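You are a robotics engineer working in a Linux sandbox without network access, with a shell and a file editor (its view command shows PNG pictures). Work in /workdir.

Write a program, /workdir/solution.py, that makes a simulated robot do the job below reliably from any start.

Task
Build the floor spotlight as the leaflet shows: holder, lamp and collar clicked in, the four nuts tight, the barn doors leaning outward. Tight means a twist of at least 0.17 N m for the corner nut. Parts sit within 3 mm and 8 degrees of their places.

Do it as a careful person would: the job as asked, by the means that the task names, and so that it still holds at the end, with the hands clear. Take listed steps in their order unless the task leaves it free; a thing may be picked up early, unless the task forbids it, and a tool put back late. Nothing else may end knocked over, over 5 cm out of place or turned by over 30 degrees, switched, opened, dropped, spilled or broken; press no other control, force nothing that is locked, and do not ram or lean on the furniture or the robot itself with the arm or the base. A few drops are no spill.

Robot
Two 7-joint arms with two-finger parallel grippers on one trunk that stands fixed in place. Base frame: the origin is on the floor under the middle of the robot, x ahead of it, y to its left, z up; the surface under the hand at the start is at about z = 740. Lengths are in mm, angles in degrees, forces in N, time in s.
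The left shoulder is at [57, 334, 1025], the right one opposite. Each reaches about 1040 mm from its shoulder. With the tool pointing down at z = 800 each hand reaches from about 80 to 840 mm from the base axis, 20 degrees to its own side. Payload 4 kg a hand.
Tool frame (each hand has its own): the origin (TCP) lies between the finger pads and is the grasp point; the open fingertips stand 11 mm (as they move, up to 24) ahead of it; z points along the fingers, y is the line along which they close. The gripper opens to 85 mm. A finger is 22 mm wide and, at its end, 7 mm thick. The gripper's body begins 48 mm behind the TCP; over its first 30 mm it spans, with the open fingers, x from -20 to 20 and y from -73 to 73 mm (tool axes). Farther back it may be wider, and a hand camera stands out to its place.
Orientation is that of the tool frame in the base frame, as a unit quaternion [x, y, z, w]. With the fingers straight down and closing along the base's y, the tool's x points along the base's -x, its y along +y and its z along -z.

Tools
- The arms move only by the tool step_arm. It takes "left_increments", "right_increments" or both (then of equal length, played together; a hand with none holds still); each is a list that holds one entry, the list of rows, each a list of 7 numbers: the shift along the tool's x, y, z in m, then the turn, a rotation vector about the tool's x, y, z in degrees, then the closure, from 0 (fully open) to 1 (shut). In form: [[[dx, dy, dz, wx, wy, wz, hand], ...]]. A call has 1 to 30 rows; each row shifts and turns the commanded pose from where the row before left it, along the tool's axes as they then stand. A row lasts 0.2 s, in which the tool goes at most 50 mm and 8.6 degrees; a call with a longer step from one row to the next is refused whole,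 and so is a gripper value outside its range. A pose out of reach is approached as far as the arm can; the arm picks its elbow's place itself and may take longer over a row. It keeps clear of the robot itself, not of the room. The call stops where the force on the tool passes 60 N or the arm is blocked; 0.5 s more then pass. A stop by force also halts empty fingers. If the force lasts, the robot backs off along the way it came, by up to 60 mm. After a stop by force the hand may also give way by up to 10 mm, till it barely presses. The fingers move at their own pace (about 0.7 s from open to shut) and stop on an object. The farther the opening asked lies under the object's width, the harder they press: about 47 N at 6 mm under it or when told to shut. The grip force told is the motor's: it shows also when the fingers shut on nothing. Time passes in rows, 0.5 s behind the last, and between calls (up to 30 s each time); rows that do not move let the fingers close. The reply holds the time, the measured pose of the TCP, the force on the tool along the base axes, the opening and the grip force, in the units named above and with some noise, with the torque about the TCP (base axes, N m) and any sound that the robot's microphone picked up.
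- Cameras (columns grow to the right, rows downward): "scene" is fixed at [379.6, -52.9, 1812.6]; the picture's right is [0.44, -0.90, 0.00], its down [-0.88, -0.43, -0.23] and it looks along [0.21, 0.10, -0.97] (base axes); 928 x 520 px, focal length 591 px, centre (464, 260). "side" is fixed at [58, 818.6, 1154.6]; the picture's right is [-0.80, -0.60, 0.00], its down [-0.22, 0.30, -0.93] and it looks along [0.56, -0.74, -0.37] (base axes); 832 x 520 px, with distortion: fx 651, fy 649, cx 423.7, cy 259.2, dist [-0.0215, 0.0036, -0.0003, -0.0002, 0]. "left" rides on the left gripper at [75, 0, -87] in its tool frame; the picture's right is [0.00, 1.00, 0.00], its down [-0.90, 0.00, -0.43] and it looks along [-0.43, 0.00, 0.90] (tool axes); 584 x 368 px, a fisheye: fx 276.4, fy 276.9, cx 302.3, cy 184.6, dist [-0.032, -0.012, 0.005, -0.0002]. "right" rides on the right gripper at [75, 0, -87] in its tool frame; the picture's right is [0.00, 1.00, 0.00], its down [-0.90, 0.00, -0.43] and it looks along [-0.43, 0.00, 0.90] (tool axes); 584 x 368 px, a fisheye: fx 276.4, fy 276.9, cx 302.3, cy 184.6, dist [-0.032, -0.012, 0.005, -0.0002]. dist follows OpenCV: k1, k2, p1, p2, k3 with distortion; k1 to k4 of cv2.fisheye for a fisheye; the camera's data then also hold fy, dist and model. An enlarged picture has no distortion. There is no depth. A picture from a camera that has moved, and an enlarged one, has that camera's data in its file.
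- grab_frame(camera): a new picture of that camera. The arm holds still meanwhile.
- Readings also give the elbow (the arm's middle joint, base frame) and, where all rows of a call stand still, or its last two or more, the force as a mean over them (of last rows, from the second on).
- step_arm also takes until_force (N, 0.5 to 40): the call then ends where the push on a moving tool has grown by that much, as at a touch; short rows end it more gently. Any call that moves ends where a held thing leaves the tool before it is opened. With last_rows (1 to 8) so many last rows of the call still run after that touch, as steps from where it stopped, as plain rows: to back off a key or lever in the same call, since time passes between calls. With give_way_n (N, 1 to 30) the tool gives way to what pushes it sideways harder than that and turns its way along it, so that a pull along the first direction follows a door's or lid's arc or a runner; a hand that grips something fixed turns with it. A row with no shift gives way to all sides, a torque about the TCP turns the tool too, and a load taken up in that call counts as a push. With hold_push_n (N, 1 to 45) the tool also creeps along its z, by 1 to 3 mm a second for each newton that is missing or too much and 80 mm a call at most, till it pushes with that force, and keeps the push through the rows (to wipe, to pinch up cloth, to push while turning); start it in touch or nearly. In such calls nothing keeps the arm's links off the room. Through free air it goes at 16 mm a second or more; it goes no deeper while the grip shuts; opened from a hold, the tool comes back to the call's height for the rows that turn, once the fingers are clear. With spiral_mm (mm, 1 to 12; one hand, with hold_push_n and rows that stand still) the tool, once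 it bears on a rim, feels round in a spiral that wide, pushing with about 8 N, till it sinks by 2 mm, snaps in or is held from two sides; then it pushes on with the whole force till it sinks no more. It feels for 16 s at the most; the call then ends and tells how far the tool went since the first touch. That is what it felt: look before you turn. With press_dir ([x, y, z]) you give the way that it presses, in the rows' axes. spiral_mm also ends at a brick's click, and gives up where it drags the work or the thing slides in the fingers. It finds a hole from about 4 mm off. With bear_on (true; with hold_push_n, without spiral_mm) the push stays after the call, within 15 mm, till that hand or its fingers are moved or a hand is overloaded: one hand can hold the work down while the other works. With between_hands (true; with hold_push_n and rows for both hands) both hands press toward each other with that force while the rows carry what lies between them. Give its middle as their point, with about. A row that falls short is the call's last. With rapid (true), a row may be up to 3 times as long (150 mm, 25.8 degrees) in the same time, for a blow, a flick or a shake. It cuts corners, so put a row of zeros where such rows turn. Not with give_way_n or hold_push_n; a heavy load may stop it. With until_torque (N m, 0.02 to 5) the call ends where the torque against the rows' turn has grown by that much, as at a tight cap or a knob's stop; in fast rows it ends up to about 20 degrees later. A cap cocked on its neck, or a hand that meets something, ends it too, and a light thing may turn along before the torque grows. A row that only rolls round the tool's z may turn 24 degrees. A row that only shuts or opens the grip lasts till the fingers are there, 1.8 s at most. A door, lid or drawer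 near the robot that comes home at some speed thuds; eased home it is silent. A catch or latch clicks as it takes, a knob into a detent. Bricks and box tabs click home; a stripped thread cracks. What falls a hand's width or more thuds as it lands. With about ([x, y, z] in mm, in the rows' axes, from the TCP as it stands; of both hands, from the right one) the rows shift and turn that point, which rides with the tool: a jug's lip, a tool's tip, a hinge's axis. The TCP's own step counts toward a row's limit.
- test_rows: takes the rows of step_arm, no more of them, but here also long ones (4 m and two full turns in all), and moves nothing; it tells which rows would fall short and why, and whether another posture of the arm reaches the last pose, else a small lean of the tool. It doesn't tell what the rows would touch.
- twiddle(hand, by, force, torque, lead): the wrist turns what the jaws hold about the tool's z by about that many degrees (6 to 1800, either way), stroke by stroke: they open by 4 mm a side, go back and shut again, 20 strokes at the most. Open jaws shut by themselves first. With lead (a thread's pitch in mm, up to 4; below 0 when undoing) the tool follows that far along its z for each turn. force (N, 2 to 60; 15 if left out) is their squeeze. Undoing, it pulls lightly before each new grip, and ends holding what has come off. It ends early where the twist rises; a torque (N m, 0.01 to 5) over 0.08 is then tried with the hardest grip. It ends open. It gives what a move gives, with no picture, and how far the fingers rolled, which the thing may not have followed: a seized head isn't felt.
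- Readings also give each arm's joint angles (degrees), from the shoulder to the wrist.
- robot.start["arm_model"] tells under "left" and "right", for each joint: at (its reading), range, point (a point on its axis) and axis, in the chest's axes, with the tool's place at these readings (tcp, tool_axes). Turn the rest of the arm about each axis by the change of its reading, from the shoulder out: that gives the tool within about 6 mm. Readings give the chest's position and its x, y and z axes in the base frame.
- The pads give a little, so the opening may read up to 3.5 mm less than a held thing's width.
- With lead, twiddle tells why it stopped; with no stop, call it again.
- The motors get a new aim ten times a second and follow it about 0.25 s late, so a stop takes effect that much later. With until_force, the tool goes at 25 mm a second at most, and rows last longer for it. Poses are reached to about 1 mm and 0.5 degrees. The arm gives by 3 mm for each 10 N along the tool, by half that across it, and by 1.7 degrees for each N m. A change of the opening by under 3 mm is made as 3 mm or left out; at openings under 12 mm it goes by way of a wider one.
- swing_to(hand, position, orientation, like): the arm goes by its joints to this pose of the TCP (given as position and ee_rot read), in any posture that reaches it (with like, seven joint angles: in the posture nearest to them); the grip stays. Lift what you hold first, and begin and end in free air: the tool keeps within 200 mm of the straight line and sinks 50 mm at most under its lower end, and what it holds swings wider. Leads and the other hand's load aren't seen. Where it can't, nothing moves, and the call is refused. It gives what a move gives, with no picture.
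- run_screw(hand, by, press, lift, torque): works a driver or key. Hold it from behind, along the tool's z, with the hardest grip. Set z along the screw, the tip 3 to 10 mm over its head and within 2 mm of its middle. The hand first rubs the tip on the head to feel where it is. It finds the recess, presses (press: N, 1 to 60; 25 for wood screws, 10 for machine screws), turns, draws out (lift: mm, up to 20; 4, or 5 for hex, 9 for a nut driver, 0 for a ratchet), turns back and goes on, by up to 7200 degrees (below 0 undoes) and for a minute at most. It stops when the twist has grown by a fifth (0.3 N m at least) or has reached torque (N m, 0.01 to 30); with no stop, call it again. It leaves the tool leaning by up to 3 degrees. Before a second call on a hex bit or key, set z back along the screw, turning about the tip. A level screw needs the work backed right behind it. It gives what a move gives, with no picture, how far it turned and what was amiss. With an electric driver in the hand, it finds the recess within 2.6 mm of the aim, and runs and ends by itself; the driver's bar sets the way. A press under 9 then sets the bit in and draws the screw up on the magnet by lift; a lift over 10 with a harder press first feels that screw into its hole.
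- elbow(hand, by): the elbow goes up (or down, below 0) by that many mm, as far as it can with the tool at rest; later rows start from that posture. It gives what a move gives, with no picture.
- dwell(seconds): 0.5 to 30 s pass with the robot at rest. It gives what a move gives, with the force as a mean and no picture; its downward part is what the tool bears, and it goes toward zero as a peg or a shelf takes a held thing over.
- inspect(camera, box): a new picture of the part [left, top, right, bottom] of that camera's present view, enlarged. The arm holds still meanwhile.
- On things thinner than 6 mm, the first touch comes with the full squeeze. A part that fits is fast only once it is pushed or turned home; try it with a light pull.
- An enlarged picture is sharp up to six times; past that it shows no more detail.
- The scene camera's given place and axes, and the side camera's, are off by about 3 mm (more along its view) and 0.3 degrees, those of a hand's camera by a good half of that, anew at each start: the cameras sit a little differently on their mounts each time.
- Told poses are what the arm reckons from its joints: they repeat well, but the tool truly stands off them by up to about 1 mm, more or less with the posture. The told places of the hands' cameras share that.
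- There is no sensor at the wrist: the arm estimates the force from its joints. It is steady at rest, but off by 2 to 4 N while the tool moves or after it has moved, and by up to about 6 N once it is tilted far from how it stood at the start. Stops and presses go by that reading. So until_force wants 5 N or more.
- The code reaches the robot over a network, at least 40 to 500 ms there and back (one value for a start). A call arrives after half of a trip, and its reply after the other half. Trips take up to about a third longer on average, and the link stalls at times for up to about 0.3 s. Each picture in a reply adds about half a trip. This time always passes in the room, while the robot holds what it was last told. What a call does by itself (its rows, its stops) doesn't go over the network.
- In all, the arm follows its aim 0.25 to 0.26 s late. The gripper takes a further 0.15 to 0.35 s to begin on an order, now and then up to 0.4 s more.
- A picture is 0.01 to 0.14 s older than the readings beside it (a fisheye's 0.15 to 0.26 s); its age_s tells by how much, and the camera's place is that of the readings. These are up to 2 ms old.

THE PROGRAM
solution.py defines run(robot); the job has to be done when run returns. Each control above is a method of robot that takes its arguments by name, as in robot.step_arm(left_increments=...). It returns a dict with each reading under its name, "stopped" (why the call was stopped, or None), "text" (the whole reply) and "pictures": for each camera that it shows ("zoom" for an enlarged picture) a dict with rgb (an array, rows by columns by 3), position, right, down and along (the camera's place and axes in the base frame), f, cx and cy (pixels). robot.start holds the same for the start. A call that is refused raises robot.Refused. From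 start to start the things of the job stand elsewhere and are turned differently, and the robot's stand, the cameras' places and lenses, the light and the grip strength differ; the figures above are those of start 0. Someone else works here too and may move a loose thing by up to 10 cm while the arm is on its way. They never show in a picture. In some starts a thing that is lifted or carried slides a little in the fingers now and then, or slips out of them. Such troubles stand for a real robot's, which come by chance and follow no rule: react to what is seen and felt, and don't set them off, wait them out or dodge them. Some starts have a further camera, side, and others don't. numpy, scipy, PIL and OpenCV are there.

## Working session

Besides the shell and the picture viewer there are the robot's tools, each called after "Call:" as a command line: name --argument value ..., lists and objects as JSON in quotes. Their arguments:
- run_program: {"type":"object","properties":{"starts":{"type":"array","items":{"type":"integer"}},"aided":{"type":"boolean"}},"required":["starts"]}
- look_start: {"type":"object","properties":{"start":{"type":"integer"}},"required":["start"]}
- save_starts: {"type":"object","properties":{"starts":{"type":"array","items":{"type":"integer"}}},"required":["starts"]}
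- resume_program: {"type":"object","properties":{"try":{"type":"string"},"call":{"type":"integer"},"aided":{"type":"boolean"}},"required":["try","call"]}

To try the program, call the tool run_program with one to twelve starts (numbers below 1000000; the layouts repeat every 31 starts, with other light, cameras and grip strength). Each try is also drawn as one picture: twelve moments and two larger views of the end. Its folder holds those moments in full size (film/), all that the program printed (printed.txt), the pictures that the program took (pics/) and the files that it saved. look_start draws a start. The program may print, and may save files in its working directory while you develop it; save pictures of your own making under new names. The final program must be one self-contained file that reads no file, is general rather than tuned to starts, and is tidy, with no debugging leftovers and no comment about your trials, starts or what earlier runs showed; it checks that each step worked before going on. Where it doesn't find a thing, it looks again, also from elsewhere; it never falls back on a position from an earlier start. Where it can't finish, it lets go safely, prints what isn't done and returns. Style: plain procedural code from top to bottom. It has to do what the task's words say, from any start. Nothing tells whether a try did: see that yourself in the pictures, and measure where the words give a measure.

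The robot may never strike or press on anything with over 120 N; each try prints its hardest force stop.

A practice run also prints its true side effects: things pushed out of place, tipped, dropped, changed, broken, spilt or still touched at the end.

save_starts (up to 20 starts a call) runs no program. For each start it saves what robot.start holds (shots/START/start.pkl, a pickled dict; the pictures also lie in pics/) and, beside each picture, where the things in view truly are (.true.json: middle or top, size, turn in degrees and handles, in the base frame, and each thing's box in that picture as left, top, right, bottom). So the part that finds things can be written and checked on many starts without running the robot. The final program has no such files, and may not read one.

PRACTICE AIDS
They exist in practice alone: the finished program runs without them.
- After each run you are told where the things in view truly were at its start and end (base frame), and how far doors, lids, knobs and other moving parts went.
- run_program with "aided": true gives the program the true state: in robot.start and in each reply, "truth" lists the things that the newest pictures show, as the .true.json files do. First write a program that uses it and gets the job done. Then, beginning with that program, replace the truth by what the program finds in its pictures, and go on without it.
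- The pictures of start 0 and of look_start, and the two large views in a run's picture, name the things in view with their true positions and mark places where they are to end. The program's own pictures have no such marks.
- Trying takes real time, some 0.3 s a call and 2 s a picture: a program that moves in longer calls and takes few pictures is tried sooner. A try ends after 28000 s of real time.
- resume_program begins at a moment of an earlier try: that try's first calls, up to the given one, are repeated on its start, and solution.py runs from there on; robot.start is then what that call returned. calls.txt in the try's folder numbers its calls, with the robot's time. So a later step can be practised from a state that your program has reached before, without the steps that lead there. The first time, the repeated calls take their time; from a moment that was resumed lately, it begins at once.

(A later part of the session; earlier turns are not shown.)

```bash
cd /workdir && cat dev/p9_seat.py
```

```text
# ---------------------------------------------------------------- seating a part

def rise_for(step):
    """How far above its seat a part is clear of all that is built."""
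    return max(step["entry"] + (20 if step["kind"] == "nut" else 14), 151 - step["seat"][2, 3])


def ways_to_seat(step, grips, without, hands=HANDS):
    poses = shift(z=step["proud"]) @ seat_of(step) @ likes(step["kind"])
    return ways_to_hold(step["kind"], poses, grips, without, rise_for(step) - step["proud"], hands)


def over_seat(step, height):
    """The pose of the hand that holds its part so high above the seat."""
    return shift(z=height) @ seat_of(step) @ step["like"] @ state["hold"]["grip"]["frame"]


def call_witness(drop):
    """Brings the free hand near the one that holds a part. Returns that hand with each pose from which it is to look."""
    hand = other_than(state["hold"]["hand"])
    poses = witness_poses(hand, state["hold"]["thing"], drop)
    if poses:
        set_grip(hand, 85)
        travel(hand, poses[0])
        refine_assembly(hand)
    return [(hand, pose) for pose in poses]


def bearings(step, thing, hand, witnesses):
    """Pictures of the part with its host, from the witnesses and from the hand. The first corrects the host's pose;
    the others are brought to agree with it on where the host is."""
    host, pictures = of_kind(step["host"])[0], []
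    mouth = carry(seat_of(step), Z * (step["entry"] + SHAPES[step["kind"]]["points"][:, 2].min()))
    for eye, pose in witnesses + [(hand, tool(hand))] * (not witnesses or in_view(hand, mouth)):
        if rows_between(tool(eye), pose) > 0.3:
            travel(eye, pose)
        picture = look(eye, (centre_of(thing) + mouth) / 2, max(65, radius_of(SHAPES[step["kind"]]) + 32))
        seen, score = locate(host, [picture], 3, (1.5, 1.5, 1.5 if pictures else 0.5, 0.1, 0.1, 0.2 if pictures else 1.5), swivel=0)
        if enough(score) and pictures:
            pictures.append({**picture, "pose": host["pose"] @ inv(seen) @ picture["pose"]})
        elif enough(score):
            move(host, seen)
        pictures = pictures or [picture]
    return pictures


def sight_in_hand(pictures):
    """The pose and score of the part in the hand. Several pictures also show one that has swung round between the pads."""
    hand, thing = state["hold"]["hand"], state["hold"]["thing"]
    if len(pictures) == 1:
        return locate(thing, pictures, 2, (0.3, 0.5, 0.25, 0.4, 0.4, 1), slide_axes(hand), 0)
    pads, held, sights = tool(hand) @ shift(z=18), thing["pose"], []
    for swung in (0, 30, -30, 60, -60):
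        if not sights or sights[0][1] < 0.55:
            thing["pose"] = pads @ turn_y(swung) @ inv(pads) @ held
            pose, score = locate(thing, pictures, 9, (2, 2, 2, 2, 2, 4), slide_axes(hand), 20)
            sights.append((pose, score - (0.08 if swung else 0)))
    thing["pose"] = held
    return max(sights, key=lambda sight: sight[1])


def line_up(step):
    """Brings the part in the hand close over its seat and measures it against its host. Returns the witnesses."""
    hold = state["hold"]
    hand, thing, rise = hold["hand"], hold["thing"], rise_for(step)
    hover = over_seat(step, rise)
    aside = raised(hand, shift(*unit(hover[:3, 0] * (1, 1, 0)) * -65) @ hover, 0) if step["kind"] in ("mount", "collar") else None
    travel(hand, hover if aside is None else aside)
    check_hold()
    if step["kind"] not in FLAT:
        refine_assembly(hand)
        line(hand, over_seat(step, rise))
        line(hand, over_seat(step, min(rise, step["entry"] + 20)), 5, until_force=10)
        carry_along()
    witnesses = call_witness(rise) if step["kind"] in FLAT or step.get("missed") else []
    pose, score = sight_in_hand(bearings(step, thing, hand, witnesses))
    if enough(score):
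        hold["grip"] = {**hold["grip"], "frame": inv(pose) @ tool(hand)}
    if not gripped(hand, hold["grip"]) \
            or not ways_to_hold(step["kind"], [shift(z=step["proud"]) @ seat_of(step) @ step["like"]], [hold["grip"]], [thing], 0, [hand]):
        line(hand, shift(z=max(0, hover[2, 3] - tool(hand)[2, 3])) @ state["aim"][hand], 10)
        raise Trouble("the %s sits badly in the hand" % step["kind"])
    return witnesses


def feel_in(step):
    """Lowers the part in the hand till it bears on something, and tries a little to one side each time that this is the rim.
    Returns how far it stays above its place."""
    hand, goal, depth = state["hold"]["hand"], over_seat(step, step["proud"]), step["entry"] - step["proud"]
    line(hand, shift(z=max(tool(hand)[2, 3] - goal[2, 3], depth + 8)) @ goal)
    line(hand, shift(z=depth + 6) @ goal, 3, until_force=8)
    rim = goal[2, 3] + depth - 1.6
    for count in range(0 if tool(hand)[2, 3] > rim + 10 else 3 if step["snug"] else 14):
        aim = shift(*carry(turn_z(137.5 * count), X * 0.45 * np.sqrt(count))) @ goal
        above, inside, below = (shift(z=height) @ aim for height in (depth + 3, depth - 7, -11))
        line(hand, above)
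        follow(hand, straight(state["aim"][hand], inside, 1.3) + straight(inside, below, max(1.5, depth / 20)), until_force=6)
        if step["snug"] and state["clicks"] < step["clicks"]:
            rim = max(rim, tool(hand)[2, 3] - 1.8)
            press(hand, [state["aim"][hand]] * 8, 22, spiral_mm=2.5)
            relieve(hand)
        if tool(hand)[2, 3] < rim or state["clicks"] >= step["clicks"] > 0 or not gripped(hand, state["hold"]["grip"]):
            break
    for _ in range(3):
        height = tool(hand)[2, 3]
        if goal[2, 3] + 1.3 < height < rim and gripped(hand, state["hold"]["grip"]):
            line(hand, shift(z=goal[2, 3] - height - 13) @ state["aim"][hand], max(1.5, depth / 25), until_force=9)
        if tool(hand)[2, 3] > height - 0.3:
            break
    carry_along()
    return tool(hand)[2, 3] - goal[2, 3]


def put_home(step, way):
    """Puts the part in the hand into its seat and lets go."""
    hold = state["hold"]
    hand, step["like"] = hold["hand"], inv(shift(z=step["proud"]) @ seat_of(step)) @ way["pose"]
    witnesses = line_up(step)
    short = feel_in(step)
    if gripped(hand, hold["grip"]) and short > max(2.4, (step["entry"] - step["proud"]) / 2):
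        line(hand, shift(z=max(rise_for(step) - step["proud"] - short, 5)) @ state["aim"][hand], 8)
        step["missed"] = step.get("missed", 0) + 1
        if step["missed"] % 3 == 0:
            park(other_than(hand))
            put_aside()
        raise Trouble("the %s will not go in" % step["kind"])
    state["hold"] = None
    open_and_leave(hand, hold["grip"])
    check_seat(step, hold["thing"], hand, witnesses[-1:], -step["proud"] - 2.5 < short < 2)


def check_seat(step, thing, hand, witnesses, felt_home):
    """Looks whether the part lies in its seat. If so, it is from now on one with the chassis."""
    pictures, let_go = bearings(step, thing, hand, witnesses), thing["pose"]
    seat, foot = seat_of(step) @ step["like"], Z * (SHAPES[step["kind"]]["points"][:, 2].min() + step["entry"] / 2)
    sagged = [shift(z=step["proud"]) @ seat @ shift(*foot) @ turn_x(-tilt) @ shift(*-foot) for tilt in {0, step["sag"] / 2, step["sag"]}]
    sights = []
    for thing["pose"] in sagged + [let_go]:
        sights.append(locate(thing, pictures, 0, (1, 1, 1.5, 1.5, 1.5, 1.5)))
    pose, score = max(sights, key=lambda sight: sight[1])
    off = carry(pose, foot) - carry(seat, foot)
    looks_home = norm(off[:2]) < 2.5 and -2.5 < off[2] < step["proud"] + 2.4 and angle_between(pose[:3, 2], seat[:3, 2]) < 3.5 + step["sag"]
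    if not (looks_home and enough(score + (0.1 if felt_home else -0.15)) or state["clicks"] >= step["clicks"] > 0):
        step["missed"] = step.get("missed", 0) + 1
        pose, score = max((pose, score), locate(thing, pictures, 15, (3, 3, 3, 6, 6, 6), slide_axes(hand), 35), key=lambda sight: sight[1])
        if not enough(score - 0.1):
            lose(thing)
        thing.update(pose=pose, views=[], unsure=False)
        raise Trouble("the %s is not in its seat" % step["kind"])
    thing.update(pose=pose if step["kind"] == "leaf" else seat, seat=step["seat"] @ step["like"])
    step["part"] = thing


def centre_on(hand, part, height):
    """Corrects the place of a seated part that stands so high above its seat."""
    refine_assembly(hand)
    seat = part["pose"]
    part["pose"] = shift(z=height) @ seat
    picture = look(hand, centre_of(part), radius_of(SHAPES[part["kind"]]) + 20)
    pose, score = locate(part, [picture], 2, (1, 1, 0.4, 0.2, 0.2, 1), swivel=0)
    part["pose"] = shift(*(pose - seat)[:2, 3]) @ seat if enough(score) else seat


def click_in(step):
    """Pushes the seated part straight down with the fingertips, ever harder, till it clicks."""
    part, (top, width) = step["part"], step["push"]
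    grips = [{"frame": shift(z=top + step["proud"]) @ turn_z(45) @ DOWN @ turn_y(lean) @ shift(z=-tip_of(width)),
              "width": width, "cost": abs(lean) / 3} for lean in (0, 3, -3, 6, -6, 10, -10)]
    ways = ways_to_hold(step["kind"], part["pose"] @ likes(step["kind"]), grips, [part], 20)
    if not ways:
        raise Trouble("the %s cannot be pushed" % step["kind"])
    way = min(ways, key=lambda way: way["cost"] + way["grip"]["cost"] + norm(centre_of(part) - state["shoulder"][way["hand"]]) / 25)
    hand, frame = way["hand"], inv(part["pose"]) @ way["pose"] @ way["grip"]["frame"]
    park(other_than(hand))
    set_grip(hand, width)
    travel(hand, shift(z=20) @ part["pose"] @ frame)
    centre_on(hand, part, step["proud"])
    goal = part["pose"] @ frame
    for above in (12, 7, 4):
        line(hand, shift(z=above) @ goal)
    line(hand, shift(z=-8) @ goal, 3, until_force=6)
    lean = np.zeros(3)
    for force in np.repeat((12, 18, 24, 30, 35, 40, 45), 2):
        drift = (goal - tool(hand))[:3, 3] * (1, 1, 0)
        lean += drift
        if press(hand, between(state["aim"][hand], shift(*drift) @ state["aim"][hand], 6), force)["stopped"]:
            lean[:] = 0
            break
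        if state["clicks"] >= step["clicks"]:
            break
    line(hand, shift(*(Z * 0.75 * reading(hand, "ft_force")[2] - lean)) @ state["aim"][hand], 6)
    relieve(hand)
    line(hand, shift(z=25) @ state["aim"][hand], 10)
    if state["clicks"] < step["clicks"]:
        step["pushed"] = step.get("pushed", 0) + 1
        if step["pushed"] % 3 == 0 and not step["done"]:
            del step["part"], part["seat"]
        raise Trouble("the %s has not clicked" % step["kind"])


def stroke_for(nut):
    """The hand that can best turn the nut clockwise by rolling its wrist, and its poses on the way, relative to the nut.
    It leans only as far as its reach demands."""
    points, boxes, best = obstacles(centre_of(nut), [nut]), hand_boxes(22.4, 29), (np.inf,)
    for hand in HANDS:
        outward = centre_of(nut) - state["shoulder"][hand]
        for lean in range(16):
            pivot = shift(*carry(nut["pose"], Z * (10.2 + lean / 25))) @ turn_z(heading(outward)) @ turn_y(-lean)
            tools = np.array([pivot @ turn_z(-yaw) @ DOWN @ shift(z=3.8 - lean / 25 - tip_of(22.4)) for yaw in range(0, 360, 8)])
            strains = strain(hand, shift(z=8) @ tools) + (np.abs(joints_for(hand, tools)[:, 5]) > 135)
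            runs = ndimage.label([cost < 1.2 and room(pose, boxes, points) > 0.5 for pose, cost in zip(tools, strains)] * 2)[0]
            run = np.flatnonzero(runs == np.bincount(runs, minlength=2)[1:].argmax() + 1)[:37] % len(tools)
            cost = 30 / max(len(run), 1) + lean / 5 + strains.min() + norm(outward) / 1000
            if len(run) > 9 and cost < best[0]:
                best = cost, hand, inv(nut["pose"]) @ tools[run]
    if best[0] == np.inf:
        raise Trouble("the nut cannot be turned")
    return best[1:]


def holds_twist(hand, poses):
    """Rolls the hand through the poses with open fingers, then with the hardest grip. Tells whether the nut adds the twist asked for."""
    idle = [follow(hand, [pose])[hand + "_torque"][2] for pose in poses[1:]]
    follow(hand, poses[::-2])
    set_grip(hand, 0)
    twists = sorted(follow(hand, [pose])[hand + "_torque"][2] for pose in poses[1:])
    return np.mean(twists[len(twists) // 2:]) - np.mean(idle) > TIGHT + 0.02


def tighten(step):
    """Screws the nut down, stroke by stroke, till it lies on the mount and is tight. The long strokes are made
    with a light grip, which slips before the chassis turns."""
    nut, tight = step["part"], False
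    hand, frames = stroke_for(nut)
    park(other_than(hand))
    set_grip(hand, 29)
    travel(hand, nut["pose"] @ frames[0] @ shift(z=-30))
    height = max(0, step["proud"] - step.setdefault("turns", 0))
    centre_on(hand, nut, height)
    goal, most = shift(z=height) @ nut["pose"] @ frames[0], max(step["turns"] + 2, step["proud"] + 3)
    line(hand, goal @ shift(z=-16))
    line(hand, goal, 4, until_force=8)
    if rows_between(tool(hand), goal, 4) > 1:
        line(hand, goal @ shift(z=-25), 12)
        raise Trouble("the fingers do not get round the nut")
    while step["turns"] < most:
        poses = list(shift(z=max(0, step["proud"] - step["turns"] - 0.7)) @ nut["pose"] @ frames)
        stroke = poses[::3]
        if step["turns"] > step["proud"]:
            tight, stroke = holds_twist(hand, poses[:9]), poses[9::3]
            if tight:
                break
        set_grip(hand, 19.5)
        if follow(hand, stroke)["stopped"] or not gripped(hand, {"width": 22.4}):
            break
        step["turns"] += (len(poses[::3]) - 1) * 24 / 360
        set_grip(hand, 29)
        follow(hand, poses[::3][::-1])
        raise_elbow(hand)
    open_and_leave(hand, {"width": 21}, 25)
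    refine_assembly(hand)
    pose, score = locate(nut, [look(hand, centre_of(nut), 30)], 0, (0.5, 0.5, 3, 0.5, 0.5, 1))
    if not tight or not enough(score) or pose[2, 3] > nut["pose"][2, 3] + 3:
        raise Trouble("the nut is not tight")


# ---------------------------------------------------------------- the job

def plan_for(step):
    """The best part for the step, and the way to get it to its seat."""
    kind, hold, best = step["kind"], state["hold"], ({"cost": np.inf}, None)
    direct = ways_to_seat(step, [hold["grip"]], [hold["thing"]], [hold["hand"]]) if hold else []
    if direct:
        return {"cost": 0, "last": direct[0]}, hold["thing"]
    for thing in [hold["thing"]] if hold else loose(kind):
        if hold:
            firsts = [{"hand": hold["hand"], "grip": hold["grip"], "cost": 0, "index": -1}]
        else:
            firsts = ways_to_hold(kind, thing["pose"] @ likes(kind), grips_of(kind), [thing], lift_for(thing))
        plan = route(thing, firsts, ways_to_seat(step, grips_of(kind), [thing]))
        awkward = price(plan["first"]) if "first" in plan else np.inf
        awkward += len(state["failed"]) - len(state["slid"]) - (0 if kind in ("leaf", "filter") else 5)
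        if not hold and awkward > 5 and (slide := slide_for(thing))["cost"] < min(2 * awkward - 7, 12 + 3 * state["troubles"]):
            plan = {**slide, "cost": slide["cost"] + 20}
        plan["cost"] -= 3 * bool(thing.get("views"))
        if plan["cost"] < best[0]["cost"]:
            best = plan, thing
    return best


def fetch(step):
    """Does the next action that brings a part nearer to the step's seat."""
    if not state["hold"]:
        if "lost at" in state:
            return study(state.pop("lost at"), 150)
        if not loose(step["kind"]):
            return seek(step["kind"])
        for thing in loose(step["kind"]):
            if thing.get("unsure"):
                return make_sure(thing)
    state["refuted"] = []
    plan, thing = plan_for(step)
    if thing is None:
        if state["hold"]:
            put_aside()
        for thing in loose(step["kind"]):
            thing["unsure"] = True
        vary_grips(step["kind"])
        raise Trouble("there is no way to take a %s to its seat" % step["kind"])
    if not state["hold"]:
        way, views = plan["first"], thing.setdefault("views", [])
        hand, goal = way["hand"], way["pose"] @ way["grip"]["frame"]
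        park(other_than(hand))
        if len(views) < 3 and not any(hand == other and norm(turn_vector(inv(view) @ goal)) < 35 for other, view in views):
            set_grip(hand, 70)
            travel(hand, viewpoint(hand, goal))
            refine(hand, thing)
            views.append((hand, goal))
        elif "slide" in plan:
            slide_clear(thing, plan)
        else:
            pick_up(thing, way)
    elif "last" in plan:
        park(other_than(state["hold"]["hand"]))
        put_home(step, plan["last"])
    elif "down" in plan:
        set_down(plan["down"])
    else:
        pass_over(plan)


def recover():
    """Eases the hands after trouble, and notes a part that has slipped out of them."""
    call("dwell", seconds=2)
    for hand in HANDS:
        relieve(hand)
    hold = state["hold"]
    if hold and not gripped(hold["hand"], hold["grip"]):
        carry_along()
        hold["grip"] = {**hold["grip"], "width": set_grip(hold["hand"], 0)}
        if hold["grip"]["width"] > 0.9:
            put_aside()
        else:
            back = hold["came from"] - tool(hold["hand"])[:3, 3]
            move(hold["thing"], shift(*unit(back) * min(norm(back), 70)) @ hold["thing"]["pose"])
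        state["hold"] = None
        lose(hold["thing"])


def advance(step):
    """Does the next action that the step calls for. A part that has sprung out of its catch is clicked in again first."""
    sprung = [other for other in state["steps"] if other["done"] and state["clicks"] < other["clicks"]]
    if sprung and not step["push"] and not state["hold"]:
        click_in(sprung[-1])
    elif "part" not in step:
        fetch(step)
    elif state["clicks"] < step["clicks"]:
        click_in(step)
    else:
        if step["kind"] == "nut":
            tighten(step)
        step["done"] = True


def begin(robot):
    pictures = robot.start["pictures"]
    state.update(robot=robot, readings=dict(robot.start), things=[], refuted=[], haunts=[], grips={}, hold=None, clicks=0, troubles=0,
                 correction=dict.fromkeys(HANDS, np.eye(4)), closure=dict.fromkeys(HANDS, 0.0))
    state["steps"] = [{**step, "clicks": sum(bool(other["push"]) for other in STEPS[:index + 1]) * bool(step["push"]), "done": False}
                      for index, step in enumerate(STEPS)]
    state["shoulder"] = {hand: np.array(robot.start["chest position"]) + (60, 330 * SIDE[hand], 0) for hand in HANDS}
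    state["aim"] = {hand: tool(hand) for hand in HANDS}
    state["lenses"] = {"scene": pictures["scene"], **{hand: {**pictures[hand], "mount": inv(tool(hand)) @ camera_pose(pictures[hand])} for hand in HANDS}}
    for hand in HANDS:
        calibrate(hand)
    find_chassis()


def work_at(step):
    """Acts till the step is done or has gone wrong too often."""
    state.update(troubles=0, failed=[], slid=[])
    troubled = False
    for _ in range(100):
        try:
            if troubled:
                recover()
            troubled = False
            advance(step)
        except (Trouble, state["robot"].Refused) as trouble:
            print("%s: %s" % (step["kind"], trouble))
            state["troubles"], troubled = state["troubles"] + 1, True
        if step["done"] or state["troubles"] > 12:
            return


def build():
    """Takes the steps in their order, and goes no further than one that cannot be done."""
    for step in state["steps"]:
        if not step["done"]:
            work_at(step)
        if not step["done"]:
            return


def run(robot):
    try:
        begin(robot)
        build()
        if state["hold"]:
            put_aside()
        for hand in HANDS:
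            park(hand)
    except (Trouble, robot.Refused) as trouble:
        print(trouble)
    left = [step["kind"] for step in state["steps"] if not step["done"]]
    print("Not done: " + ", ".join(left) if left else "The spotlight is built.")
```

```bash
cd /workdir && cat dev/p5_plan.py
```

```text
# ---------------------------------------------------------------- the hand and the room it needs

def tip_of(width):
    """How far the fingertips stand ahead of the TCP."""
    return float(np.interp(width, (0, 12, 25, 40, 60, 85), (24.1, 24.4, 24.1, 22.8, 19.3, 11.3)))


def opening_for(width):
    return float(np.clip(width + 8, 13, 85))


def hand_boxes(narrow, wide):
    """Low and high corners of boxes that hold the +y half of the hand at any opening from narrow to wide."""
    tip, near, far = tip_of(narrow), narrow / 2, wide / 2
    return np.float32([((-11, near, tip - 37.5), (11, far + 7.5, tip)),
                       ((-8, near + 3, tip - 40), (8, far + 13.5, tip - 7)),
                       ((-15, near - 4, tip - 58), (15, far + 32, tip - 35)),
                       ((-22, -20, -105), (22, max(65, far + 33), tip - 49)),
                       ((-42, -20, -150), (42, 42, -76)),
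                       ((30, -20, -120), (106, 20, -74)),
                       ((-61, -20, -110), (-37, 24, -64)),
                       ((-55, -20, -360), (55, 55, -128)),
                       ((0, -20, -205), (92, 42, -128))])


def hand_points(boxes, counts):
    """A lattice of points in each box of both halves of the hand."""
    points = np.vstack([np.stack(np.meshgrid(*np.linspace(low, high, counts).T), -1).reshape(-1, 3) for low, high in boxes])
    return np.vstack([points, points * (1, -1, 1)])


def room(pose, boxes, points):
    """The gap (mm, 25 at most) between the points and the hand at the pose, or on its way there along its z."""
    local = (points - np.float32(pose[:3, 3])) @ np.float32(pose[:3, :3])
    x, y, z = local[(local[:, 2] < boxes[:, 1, 2].max() + 25) & (local[:, 2] > -380) & (np.abs(local[:, 1]) < 100)].T
    low, high, y = boxes[:, 0, :, None], boxes[:, 1, :, None], np.abs(y)
    outside = np.maximum(np.maximum(low[:, 0] - x, x - high[:, 0]), np.maximum(low[:, 1] - y, y - high[:, 1]))
    return float(np.maximum(outside, z - high[:, 2]).min(initial=25))


def surface(kind):
    return np.vstack([SHAPES[kind]["points"], SHAPES[kind]["skin"]])


def all_points(without):
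    return np.vstack([np.empty((0, 3))] + [carry(thing["pose"], surface(thing["kind"])) for thing in state["things"]
                                           if not any(thing is other for other in without)])


def obstacles(near, without=()):
    """Points on the known things: all of those near the point, and a share of those farther off."""
    points = all_points(without)
    distance, share = norm(points - near), np.arange(len(points))
    return np.float32(points[(distance < 60) | (distance < 130) & (share % 3 == 0) | (points[:, 2] > TABLE + 35) & (share % 9 == 0)])


def inland(places):
    """How far each of the places lies within the table's edges."""
    return np.array([cv2.pointPolygonTest(state["table"], (float(place[0]), float(place[1])), True) for place in places])


def arm_room(hand, pose, points):
    """The gap between the points and the forearm."""
    elbow = elbow_for(hand, pose)
    forearm = pose[:3, 3] - WRIST_TO_TCP * pose[:3, 2] - elbow
    part = np.clip((points - elbow) @ forearm / (forearm @ forearm), 0, 1)
    return norm(points - elbow - part[:, None] * forearm).min(initial=200) - 65


# ---------------------------------------------------------------- ways to grip each part

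def both_ends(low, high, dips):
    return [((0, 0, high), Y, -Z, dips), ((0, 0, low), Y, Z, dips)]


PANEL_PINCHES = [((x, 0, 79), Y, -Z, (12, 18)) for x in (-24, 0, 24)] \
    + [((side * 42.3, 0, 45), Y, -side * X, (18,)) for side in (-1, 1)] + [((0, 0, 39.5), Z, Y, (0.9,))]

# A pinch: a point, the line along which the fingers close, the way in, and how far past the point the pads may dip.
PINCHES = {
    "holder": both_ends(0, 24, (9, 14, 20)) + [((0, 0, 12), Y, X, (6, 11))],
    "reflector": both_ends(21.5, 30, (8, 12, 17)) + [((0, 0, 26), Y, X, (10,))],
    "ring": both_ends(3.8, 20, (9, 13, 18)) + [((0, 0, 12), Y, X, (10,))],
    "lens": both_ends(7, 19, (7, 10.5, 16)) + [((0, 0, 13), Y, X, (10,))],
    "nut": both_ends(4, 14, (7.4, 10, 13)) + [((0, 0, 9), Y, X, (6, 10))],
    "lamp": both_ends(0, 38, (12, 17)) + [((0, 0, z), Y, X, (3.5, 5.8)) for z in (-1, 30)]
    + [((0, y, 21.5), Z, X, (4.5,)) for y in (-6, -3, 0, 3, 6)],
    "louvred panel": PANEL_PINCHES,
    "plain panel": PANEL_PINCHES,
    "mount": [((0, 0, 13.7), Y, -Z, (5.1,))],
    "collar": both_ends(8, 24.6, (9, 15)) + [((side * 36, 0, 24.6), Y, -Z, (10,)) for side in (-1, 1)] + [((0, 0, 14), Y, X, (10,))],
    "filter": [((0, -25.5, 24), across, -Z, (10, 15)) for across in (X, Y)]
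    + [((0, 4, 2), X, way * Z, (1.3, 5)) for way in (-1, 1)],
    "leaf": [((0, 0.8, -11), X, way * BLADE_NORMAL, (1.8, 2.8, 4.2, 5.6, 9)) for way in (-1, 1)]
    + [((0, 0.8, -15.7), across, Z, (12,)) for across in (X, Y)]
    + [(BLADE * 44.6 + X * x, BLADE_NORMAL, -BLADE, (14, 22)) for x in (-20, 0, 20)]
    + [(BLADE * 29 + X * side * 31, BLADE_NORMAL, -side * X, (14, 22)) for side in (-1, 1)],
}


def grip_at(kind, tip):
    """The grip that results with the middle of the fingertips at that frame of the part, or None."""
    points = carry(inv(tip), surface(kind))
    inside = np.minimum(11 - np.abs(points[:, 0]), np.minimum(-points[:, 2], points[:, 2] + 37.5))
    points, inside = points[inside > 0], inside[inside > 0]
    if not len(points):
        return None
    low, high = points[:, 1].min(), points[:, 1].max()
    centres, spreads = [], []
    for face in (low, high):
        weights = np.clip(inside / 2.5, 0, 1) * (np.abs(points[:, 1] - face) < 0.45)
        centres.append(np.average(points, 0, weights))
        spreads.append(np.sqrt((weights @ norm(points - centres[-1]) ** 2 / weights.sum() + 0.5) * weights.max()))
        if weights.max() < 0.36:
            return None
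    width, skew = high - low, norm((centres[0] - centres[1])[::2])
    frame = tip @ shift(0, (low + high) / 2, -tip_of(width))
    widest, slant = (36, 0.3) if kind == "leaf" else (82.5, 0.17)
    if not 2 < width < widest or skew > 2 + slant * width or room(frame, hand_boxes(width + 1.2, opening_for(width)), surface(kind)) < 0.4:
        return None
    lever = norm(carry(tip, np.mean(centres, 0)) - SHAPES[kind]["skin"].mean(0))
    return {"frame": frame, "width": width, "cost": (2 + lever / 10) / min(spreads) + 8 * skew / (width + 5) + (0.4 if width > 78 else 0)}


def pinch_tips(kind):
    """Groups of like frames for the fingertips: at the part's pinches, and close above the table that a flat part lies on."""
    for point, across, inward, dips in PINCHES[kind]:
        pinch = shift(*point)
        pinch[:3, :3] = np.c_[np.cross(across, inward), across, inward]
        for lean in (0, 8, -8, 17, -17, 30, -30, 45, -45, 60, -60):
            for dip in dips:
                yield [pinch @ shift(aside, 0, dip - 11 * abs(np.sin(np.radians(lean)))) @ turn_y(lean) for aside in (0, 3, -3, 6, -6)]
    for lie in KINDS[kind]["lies"] if kind in ("leaf", "lamp") else ():
        for yaw in range(0, 180, 10):
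            for lean in (0, 20, -20, 35, -35, 48, -48, 58, -58):
                floor = inv(resting(kind, lie)) @ turn_z(yaw) @ shift(z=TABLE + 0.5 + 11 * abs(np.sin(np.radians(lean))))
                yield [floor @ shift(aside) @ DOWN @ turn_y(lean) for aside in range(-54, 55, 2)]


def grips_of(kind):
    """All the grips on a part: the tool's frame in the part's frame, the width, and a cost for a weak hold."""
    if kind not in state["grips"]:
        groups = [[grip for grip in (grip_at(kind, tip) for tip in tips) if grip] for tips in pinch_tips(kind)]
        grips = [min(group, key=lambda grip: round(grip["cost"], 1)) for group in groups if group]
        state["grips"][kind] = grips + [{**grip, "frame": grip["frame"] @ turn_z(180)} for grip in grips]
    return state["grips"][kind]


def vary_grips(kind):
    """Adds grips that lie a little off the known ones, for a part in a tight place."""
    grips = grips_of(kind)
    chance = np.random.default_rng(len(grips))
    tips = [grip["frame"] @ shift(*chance.normal((0, 0, tip_of(grip["width"])), (4, 0, 2))) @ turn(chance.normal(0, (4, 8, 6)))
            for grip in chance.choice(grips, 1500)]
    grips += [{**grip, "cost": grip["cost"] + 2} for grip in (grip_at(kind, tip) for tip in tips) if grip]


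def likes(kind):
    """The turns that leave a part looking the same."""
    return np.array([turn_z(yaw) for yaw in range(0, 360, 15)] if KINDS[kind]["round"] else symmetries(kind))


def boxes_for(grip):
    return hand_boxes(grip["width"], opening_for(grip["width"]))


def over_table(tools, grip):
    """How far the hand stays above the table at each of the poses."""
    boxes, up = boxes_for(grip), tools[..., 2, None, :3] * (1, 0, 1) - np.abs(tools[..., 2, None, :3]) * Y
    return np.minimum(boxes[:, 0] * up, boxes[:, 1] * up).sum(-1).min(-1) + tools[..., 2, 3] - TABLE


def efforts(hand, tools, grip, rise):
    """What it costs the arm to grip at each of the poses and to lift by rise; infinite where it cannot."""
    leans, costs = np.degrees(np.arccos(np.clip(-tools[..., 2, 2], -1, 1))), np.full(tools.shape[:-2], np.inf)
    reach = norm(tools[..., :3, 3] - WRIST_TO_TCP * tools[..., :3, 2] - state["shoulder"][hand])
    fits = (leans < 95) & (reach < UPPER_ARM + FOREARM) & (over_table(tools, grip) > -0.3)
    if fits.any():
        poses = np.array([tools[fits], tools[fits] @ shift(z=-30), shift(z=rise) @ tools[fits]])
        costs[fits] = strain(hand, poses).max(0) + (leans[fits] / 50) ** 2
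    return costs


def failures(frame):
    """How often a grip like this one has been in vain in the present step."""
    return sum(rows_between(frame, other @ like, 4) < 2 for other in state["failed"] for like in (np.eye(4), turn_z(180)))


def ways_to_hold(kind, poses, grips, without, rise, hands=HANDS):
    """For each hand and grip that can hold the part at one of the poses and lift it by rise, the best way, cheapest first."""
    poses, ways = np.array(poses), []
    points = obstacles(carry(poses[0], middle_of(SHAPES[kind])), without)
    tall = points[points[:, 2] > TABLE + 60]
    for index, grip in enumerate(grips):
        tools, gaps = poses @ grip["frame"], {}
        for hand in hands:
            costs, best = efforts(hand, tools, grip, rise) + 2 * failures(grip["frame"]), {"cost": np.inf}
            for at in np.argsort(costs):
                if costs[at] >= best["cost"] - 0.2:
                    break
                if at not in gaps:
                    gaps[at] = 25
                    for height in np.linspace(0, rise, 2 + int(rise // 25)) if tools[at, 2, 2] > -0.9995 else (0,):
                        if gaps[at] > 0.8:
                            gaps[at] = min(gaps[at], room(shift(z=height) @ tools[at], boxes_for(grip), points))
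                if gaps[at] > 0.8 and costs[at] + 3 / gaps[at] < best["cost"] and arm_room(hand, tools[at], tall) > 0:
                    best = {"cost": costs[at] + 3 / gaps[at], "hand": hand, "grip": grip, "index": index, "pose": poses[at], "gap": gaps[at]}
            ways += [best] if best["cost"] < np.inf else []
    return sorted(ways, key=price)


def price(way):
    return way["cost"] + way["grip"]["cost"]


# ---------------------------------------------------------------- getting a part from one grip into another

def other_than(hand):
    return HANDS[hand == "left"]


def hands_apart(first, second):
    """The gap between two hands with these grips on one part."""
    boxes = boxes_for(first), boxes_for(second)
    points = np.float32(np.vstack([hand_points(boxes[0][:3], 5), hand_points(boxes[0][3:], 4)]))
    relative = inv(first["frame"]) @ second["frame"]
    return min(room(relative, boxes[1][:2], points), room(relative, boxes[1][2:], points) - 8)


MEETING_TURNS = np.array([placed(turn(vector), (0, 0, 0)) for vector in Rotation.random(1500, 1).as_rotvec(degrees=True)])


def meeting_spots():
    """Places in the air between the arms, well within the table's edges and away from the chassis, each with a cost."""
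    spots, kept = np.array([(x, y) for x in range(420, 700, 20) for y in range(-300, 301, 20)], float), []
    costs = norm(spots - (470, 0)) / 150 + np.maximum(130 - inland(spots), 0) / 25 \
        + np.maximum(240 - norm(spots - state["chassis"]["pose"][:2, 3]), 0) / 60
    for at in np.argsort(costs):
        if len(kept) < 3 and (norm(spots[kept] - spots[at]) > 90).all():
            kept.append(at)
    return [(np.append(spots[at], height), costs[at] - costs.min() + extra) for at in kept for height, extra in ((900, 0), (990, 0.5))]


def meeting(kind, spots, giver, given, taken):
    """The cost and the pose of a part in the air at which both hands can have it in their grips."""
    taker, best = other_than(giver), (np.inf, None)
    for spot, extra, points in spots:
        if extra >= best[0]:
            continue
        poses = shift(*spot) @ MEETING_TURNS @ shift(*-middle_of(SHAPES[kind]))
        tools = {giver: poses @ given["frame"], taker: poses @ taken["frame"]}
        costs = extra + sum(np.maximum(strain(hand, tools[hand]), strain(hand, tools[hand] @ shift(z=-80)))
                            + np.where(tools[hand][:, 2, 2] < 0.1, 0.5 * (1 + SIDE[hand] * tools[hand][:, 1, 2]), np.inf) for hand in HANDS)
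        costs[tools["right"][:, 1, 2] - tools["left"][:, 1, 2] < 0.8] = np.inf
        for at in np.argsort(costs)[:6]:
            if costs[at] < best[0] and all(room(pose, hand_boxes(0, 85), points) > 20 and arm_room(hand, pose, points) > 20
                                           for hand in HANDS for pose in (tools[hand][at], tools[hand][at] @ shift(z=-80))):
                best = costs[at], poses[at]
    return best


def varied(ways, most):
    """The cheapest ways that differ from each other."""
    kept = []
    for way in ways:
        if len(kept) < most and all(way["hand"] != other["hand"] or rows_between(way["grip"]["frame"], other["grip"]["frame"], 4) > 2.4 for other in kept):
            kept.append(way)
    return kept


def handover(thing, firsts, seconds):
    """The cheapest passing of a part from one of the first ways to hold it to one of the second."""
    kind = thing["kind"]
    pairs = [(price(first) + price(second), first, second, like)
             for first in firsts for second in seconds if first["hand"] != second["hand"] for like in likes(kind)[::2 if KINDS[kind]["round"] else 1]]
    best, tries, spots = {"cost": np.inf}, 0, [(spot, extra, obstacles(spot, [thing])) for spot, extra in meeting_spots()]
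    for cost, first, second, like in sorted(pairs, key=lambda pair: pair[0]):
        taken = {**second["grip"], "frame": like @ second["grip"]["frame"]}
        if cost + 1 >= best["cost"] or tries > 60:
            break
        if angle_between(first["grip"]["frame"][:3, 2], taken["frame"][:3, 2]) > 55 and (gap := hands_apart(first["grip"], taken)) > 3:
            tries += 1
            strained, pose = meeting(kind, spots, first["hand"], first["grip"], taken)
            if cost + strained + 6 / gap < best["cost"]:
                best = {"cost": cost + strained + 6 / gap, "first": first, "taken": taken, "meeting": pose}
    return best


# A place to set a part down on is planned this far above the table; the rest of the way is felt.
SHY = 3.0


def free_spots(kind, without):
    """Places on the table with room for the part and a hand, the roomiest first."""
    spots = [(x, y) for x in range(300, 800, 20) for y in range(-400, 700, 20)]
    spaces = np.minimum(cKDTree(all_points(without)[::4, :2]).query(spots)[0], inland(spots)) - radius_of(SHAPES[kind])
    return [(spots[at], spaces[at]) for at in np.argsort(-spaces) if spaces[at] > 12]


def relay(thing, firsts, seconds):
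    """The cheapest way to set the part down where one of the second ways to hold it can take it up again."""
    kind, options, best = thing["kind"], [], {"cost": np.inf}
    lies = np.array([[resting(kind, turn_z(yaw) @ lie) @ like for like in likes(kind)]
                     for lie in KINDS[kind]["lies"] for yaw in np.arange(0, KINDS[kind]["yaws"] or 1, 30)])
    spots = free_spots(kind, [thing])[:240:3]
    if not spots or not seconds or "panel" in kind:
        return best
    poses = np.array([shift(*spot) @ lies for spot, _ in spots])
    after = np.min([efforts(way["hand"], poses @ way["grip"]["frame"], way["grip"], 40) + price(way) for way in seconds], 0)
    after = after.min(2, keepdims=True) + np.array([15 / min(space, 70) for _, space in spots])[:, None, None]
    poses = shift(z=SHY) @ poses
    for first in firsts[:6]:
        costs = efforts(first["hand"], poses @ first["grip"]["frame"], first["grip"], 40) + after
        options += [(costs[at].min() + price(first), first, poses[at][costs[at] < costs[at].min() + 0.7])
                    for at in np.argsort(costs.min((1, 2)))[:8] if costs[at].min() < np.inf]
    for cost, first, places in sorted(options, key=lambda option: option[0]):
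        if cost + 0.5 >= best["cost"]:
            break
        for way in ways_to_hold(kind, places, [first["grip"]], [thing], 40, [first["hand"]]):
            gap = next((again["gap"] for second in seconds for again in
                        ways_to_hold(kind, shift(z=-SHY) @ way["pose"] @ likes(kind), [second["grip"]], [thing], 40, [second["hand"]])), 0)
            if gap and cost + 3 / way["gap"] + 3 / gap < best["cost"]:
                best = {"cost": cost + 3 / way["gap"] + 3 / gap, "first": first, "down": way}
    return best


def route(thing, firsts, lasts):
    """How to get the part from one of the first ways to hold it into one of the last: straight, by way of the table,
    from hand to hand, or by up to three such changes."""
    kind, ends = thing["kind"], {(way["hand"], way["index"]): way for way in lasts}
    routes = [{"cost": price(way) + price(ends[key]), "first": way, "last": ends[key]}
              for way in firsts if (key := (way["hand"], way["index"])) in ends] + [{"cost": np.inf}]
    firsts, seconds = varied(firsts, 24), varied(lasts, 24)
    for extra, planner in ((3, relay), (5, handover), (8, relay), (10, handover), (20, handover)):
        if firsts and lasts and min(option["cost"] for option in routes) > extra + 3:
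            seconds = go_betweens(thing, seconds) if extra in (8, 20) else seconds
            option = planner(thing, firsts, seconds)
            routes.append({**option, "cost": option["cost"] + extra + 2 * thing.get(planner.__name__, 0)})
    return min(routes, key=lambda option: option["cost"])


def go_betweens(thing, lasts):
    """Ways to hold the part from which the other hand can take it in one of the last ways."""
    ways = [{"hand": hand, "grip": grip, "cost": 0} for grip in sorted(grips_of(thing["kind"]), key=lambda grip: grip["cost"])
            for hand in {other_than(way["hand"]) for way in lasts}]
    onward = [(way, handover(thing, [way], [last for last in lasts if last["hand"] != way["hand"]][:6])["cost"]) for way in varied(ways, 60)]
    return sorted([{**way, "cost": cost - way["grip"]["cost"]} for way, cost in onward if cost < np.inf], key=price)


# ---------------------------------------------------------------- sliding a part to where it can be gripped

def relief_of(points, corner):
    """A map, one cell to the mm from that corner on, of how high the things with these points stand, their rims left out."""
    relief = np.zeros((700, 700))
    np.maximum.at(relief, tuple(np.int32(points[:, :2] - corner).clip(0, 699).T), points[:, 2])
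    return ndimage.grey_erosion(ndimage.grey_dilation(relief, 9), 12)


def slides(thing):
    """Shifts along the table that take the thing to where it lies freer and in easier reach, with their costs, cheapest first."""
    body, others, corner = carry(thing["pose"], SHAPES[thing["kind"]]["points"][::4]), all_points([thing]), centre_of(thing)[:2] - 350
    lengths, options, tree, relief = np.arange(4, 260, 4), [], cKDTree(others[:, :2]), relief_of(others, corner)
    for yaw in range(0, 360, 10):
        shifts = lengths[:, None] * turn_z(yaw)[:3, 0]
        places, bodies = centre_of(thing) + shifts, (body + shifts[:, None])[..., :2]
        crowding = 35 - np.minimum(tree.query(bodies, distance_upper_bound=35)[0], 35)
        clashes = (relief[tuple(np.int32(bodies - corner).T)].T > body[:, 2] + 2.5).sum(1)
        awkward = np.min([np.abs(norm((places - state["shoulder"][hand])[:, :2]) - 520) for hand in HANDS], 0)
        costs = np.cumsum(np.minimum(clashes / 8, 1)) + crowding.mean(1) / 4 + crowding.max(1) / 15 + lengths / 80
        costs += np.maximum(awkward - 130, 0) / 30 + np.interp(inland(places), (20, 35, 80), (30, 2, 0))
        costs += 2 * sum(angle_between(shifts[0], earlier) < 25 for earlier in state["slid"])
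        options.append((costs[6:].min(), shifts[6 + costs[6:].argmin()]))
    return sorted(options, key=lambda option: option[0])


def touches(thing):
    """Openings, costs and poses with which both fingertips rest on the thing, near its middle."""
    body, middle = carry(thing["pose"], surface(thing["kind"])), carry(thing["pose"], SHAPES[thing["kind"]]["skin"].mean(0))
    leaning = np.array([DOWN @ turn_y(lean) @ shift(9 * np.sign(lean)) for lean in (0, 20, -20, 35, -35, 48, 60)])
    for yaw in range(0, 360, 30):
        for offset in (0, 10, -10):
            spot = shift(*middle[:2]) @ turn_z(yaw) @ shift(offset)
            along, across, heights = carry(inv(spot), body).T
            for width in (12, 30, 46):
                low, high = sorted(heights[(np.abs(along) < 11) & (np.abs(side * across - width / 2 - 3) < 5)].max(initial=0) for side in (-1, 1))
                if high - low < 20 < low:
                    yield width, (high - low + abs(offset)) / 8 + (width - 12) / 12, shift(z=high) @ spot @ leaning @ shift(z=-tip_of(width))


def slide_for(thing):
    """The cheapest way to make one of the shifts with the fingertips pressed on the thing."""
    best, stances = {"cost": np.inf}, list(touches(thing))
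    for cost, move_by in slides(thing)[:12]:
        stroke = np.array([shift(*offset) for offset in np.linspace(0, move_by, 3 + int(norm(move_by) / 15))])
        points = np.vstack([obstacles(centre_of(thing) + move_by * part, [thing]) for part in (0, 0.6)])
        options = [(cost + extra + effort, hand, width, start) for width, extra, starts in stances for hand in HANDS if cost + extra < best["cost"]
                   for start, effort in zip(starts, efforts(hand, stroke[[0, -1], None] @ shift(z=2) @ starts, {"width": width}, 40).max(0))]
        for total, hand, width, start in sorted(options, key=lambda option: option[0]):
            path = stroke @ start
            path[4:, 2, 3] -= over_table(start, {"width": width}) - 2
            if total < best["cost"] and all(room(pose, hand_boxes(width, width), points) > 1.5 and arm_room(hand, pose, points) > 0 for pose in path):
                grip = {"frame": inv(thing["pose"]) @ start, "width": width}
                best = {"cost": total, "first": {"hand": hand, "pose": thing["pose"], "grip": grip}, "slide": move_by}
    return best
```

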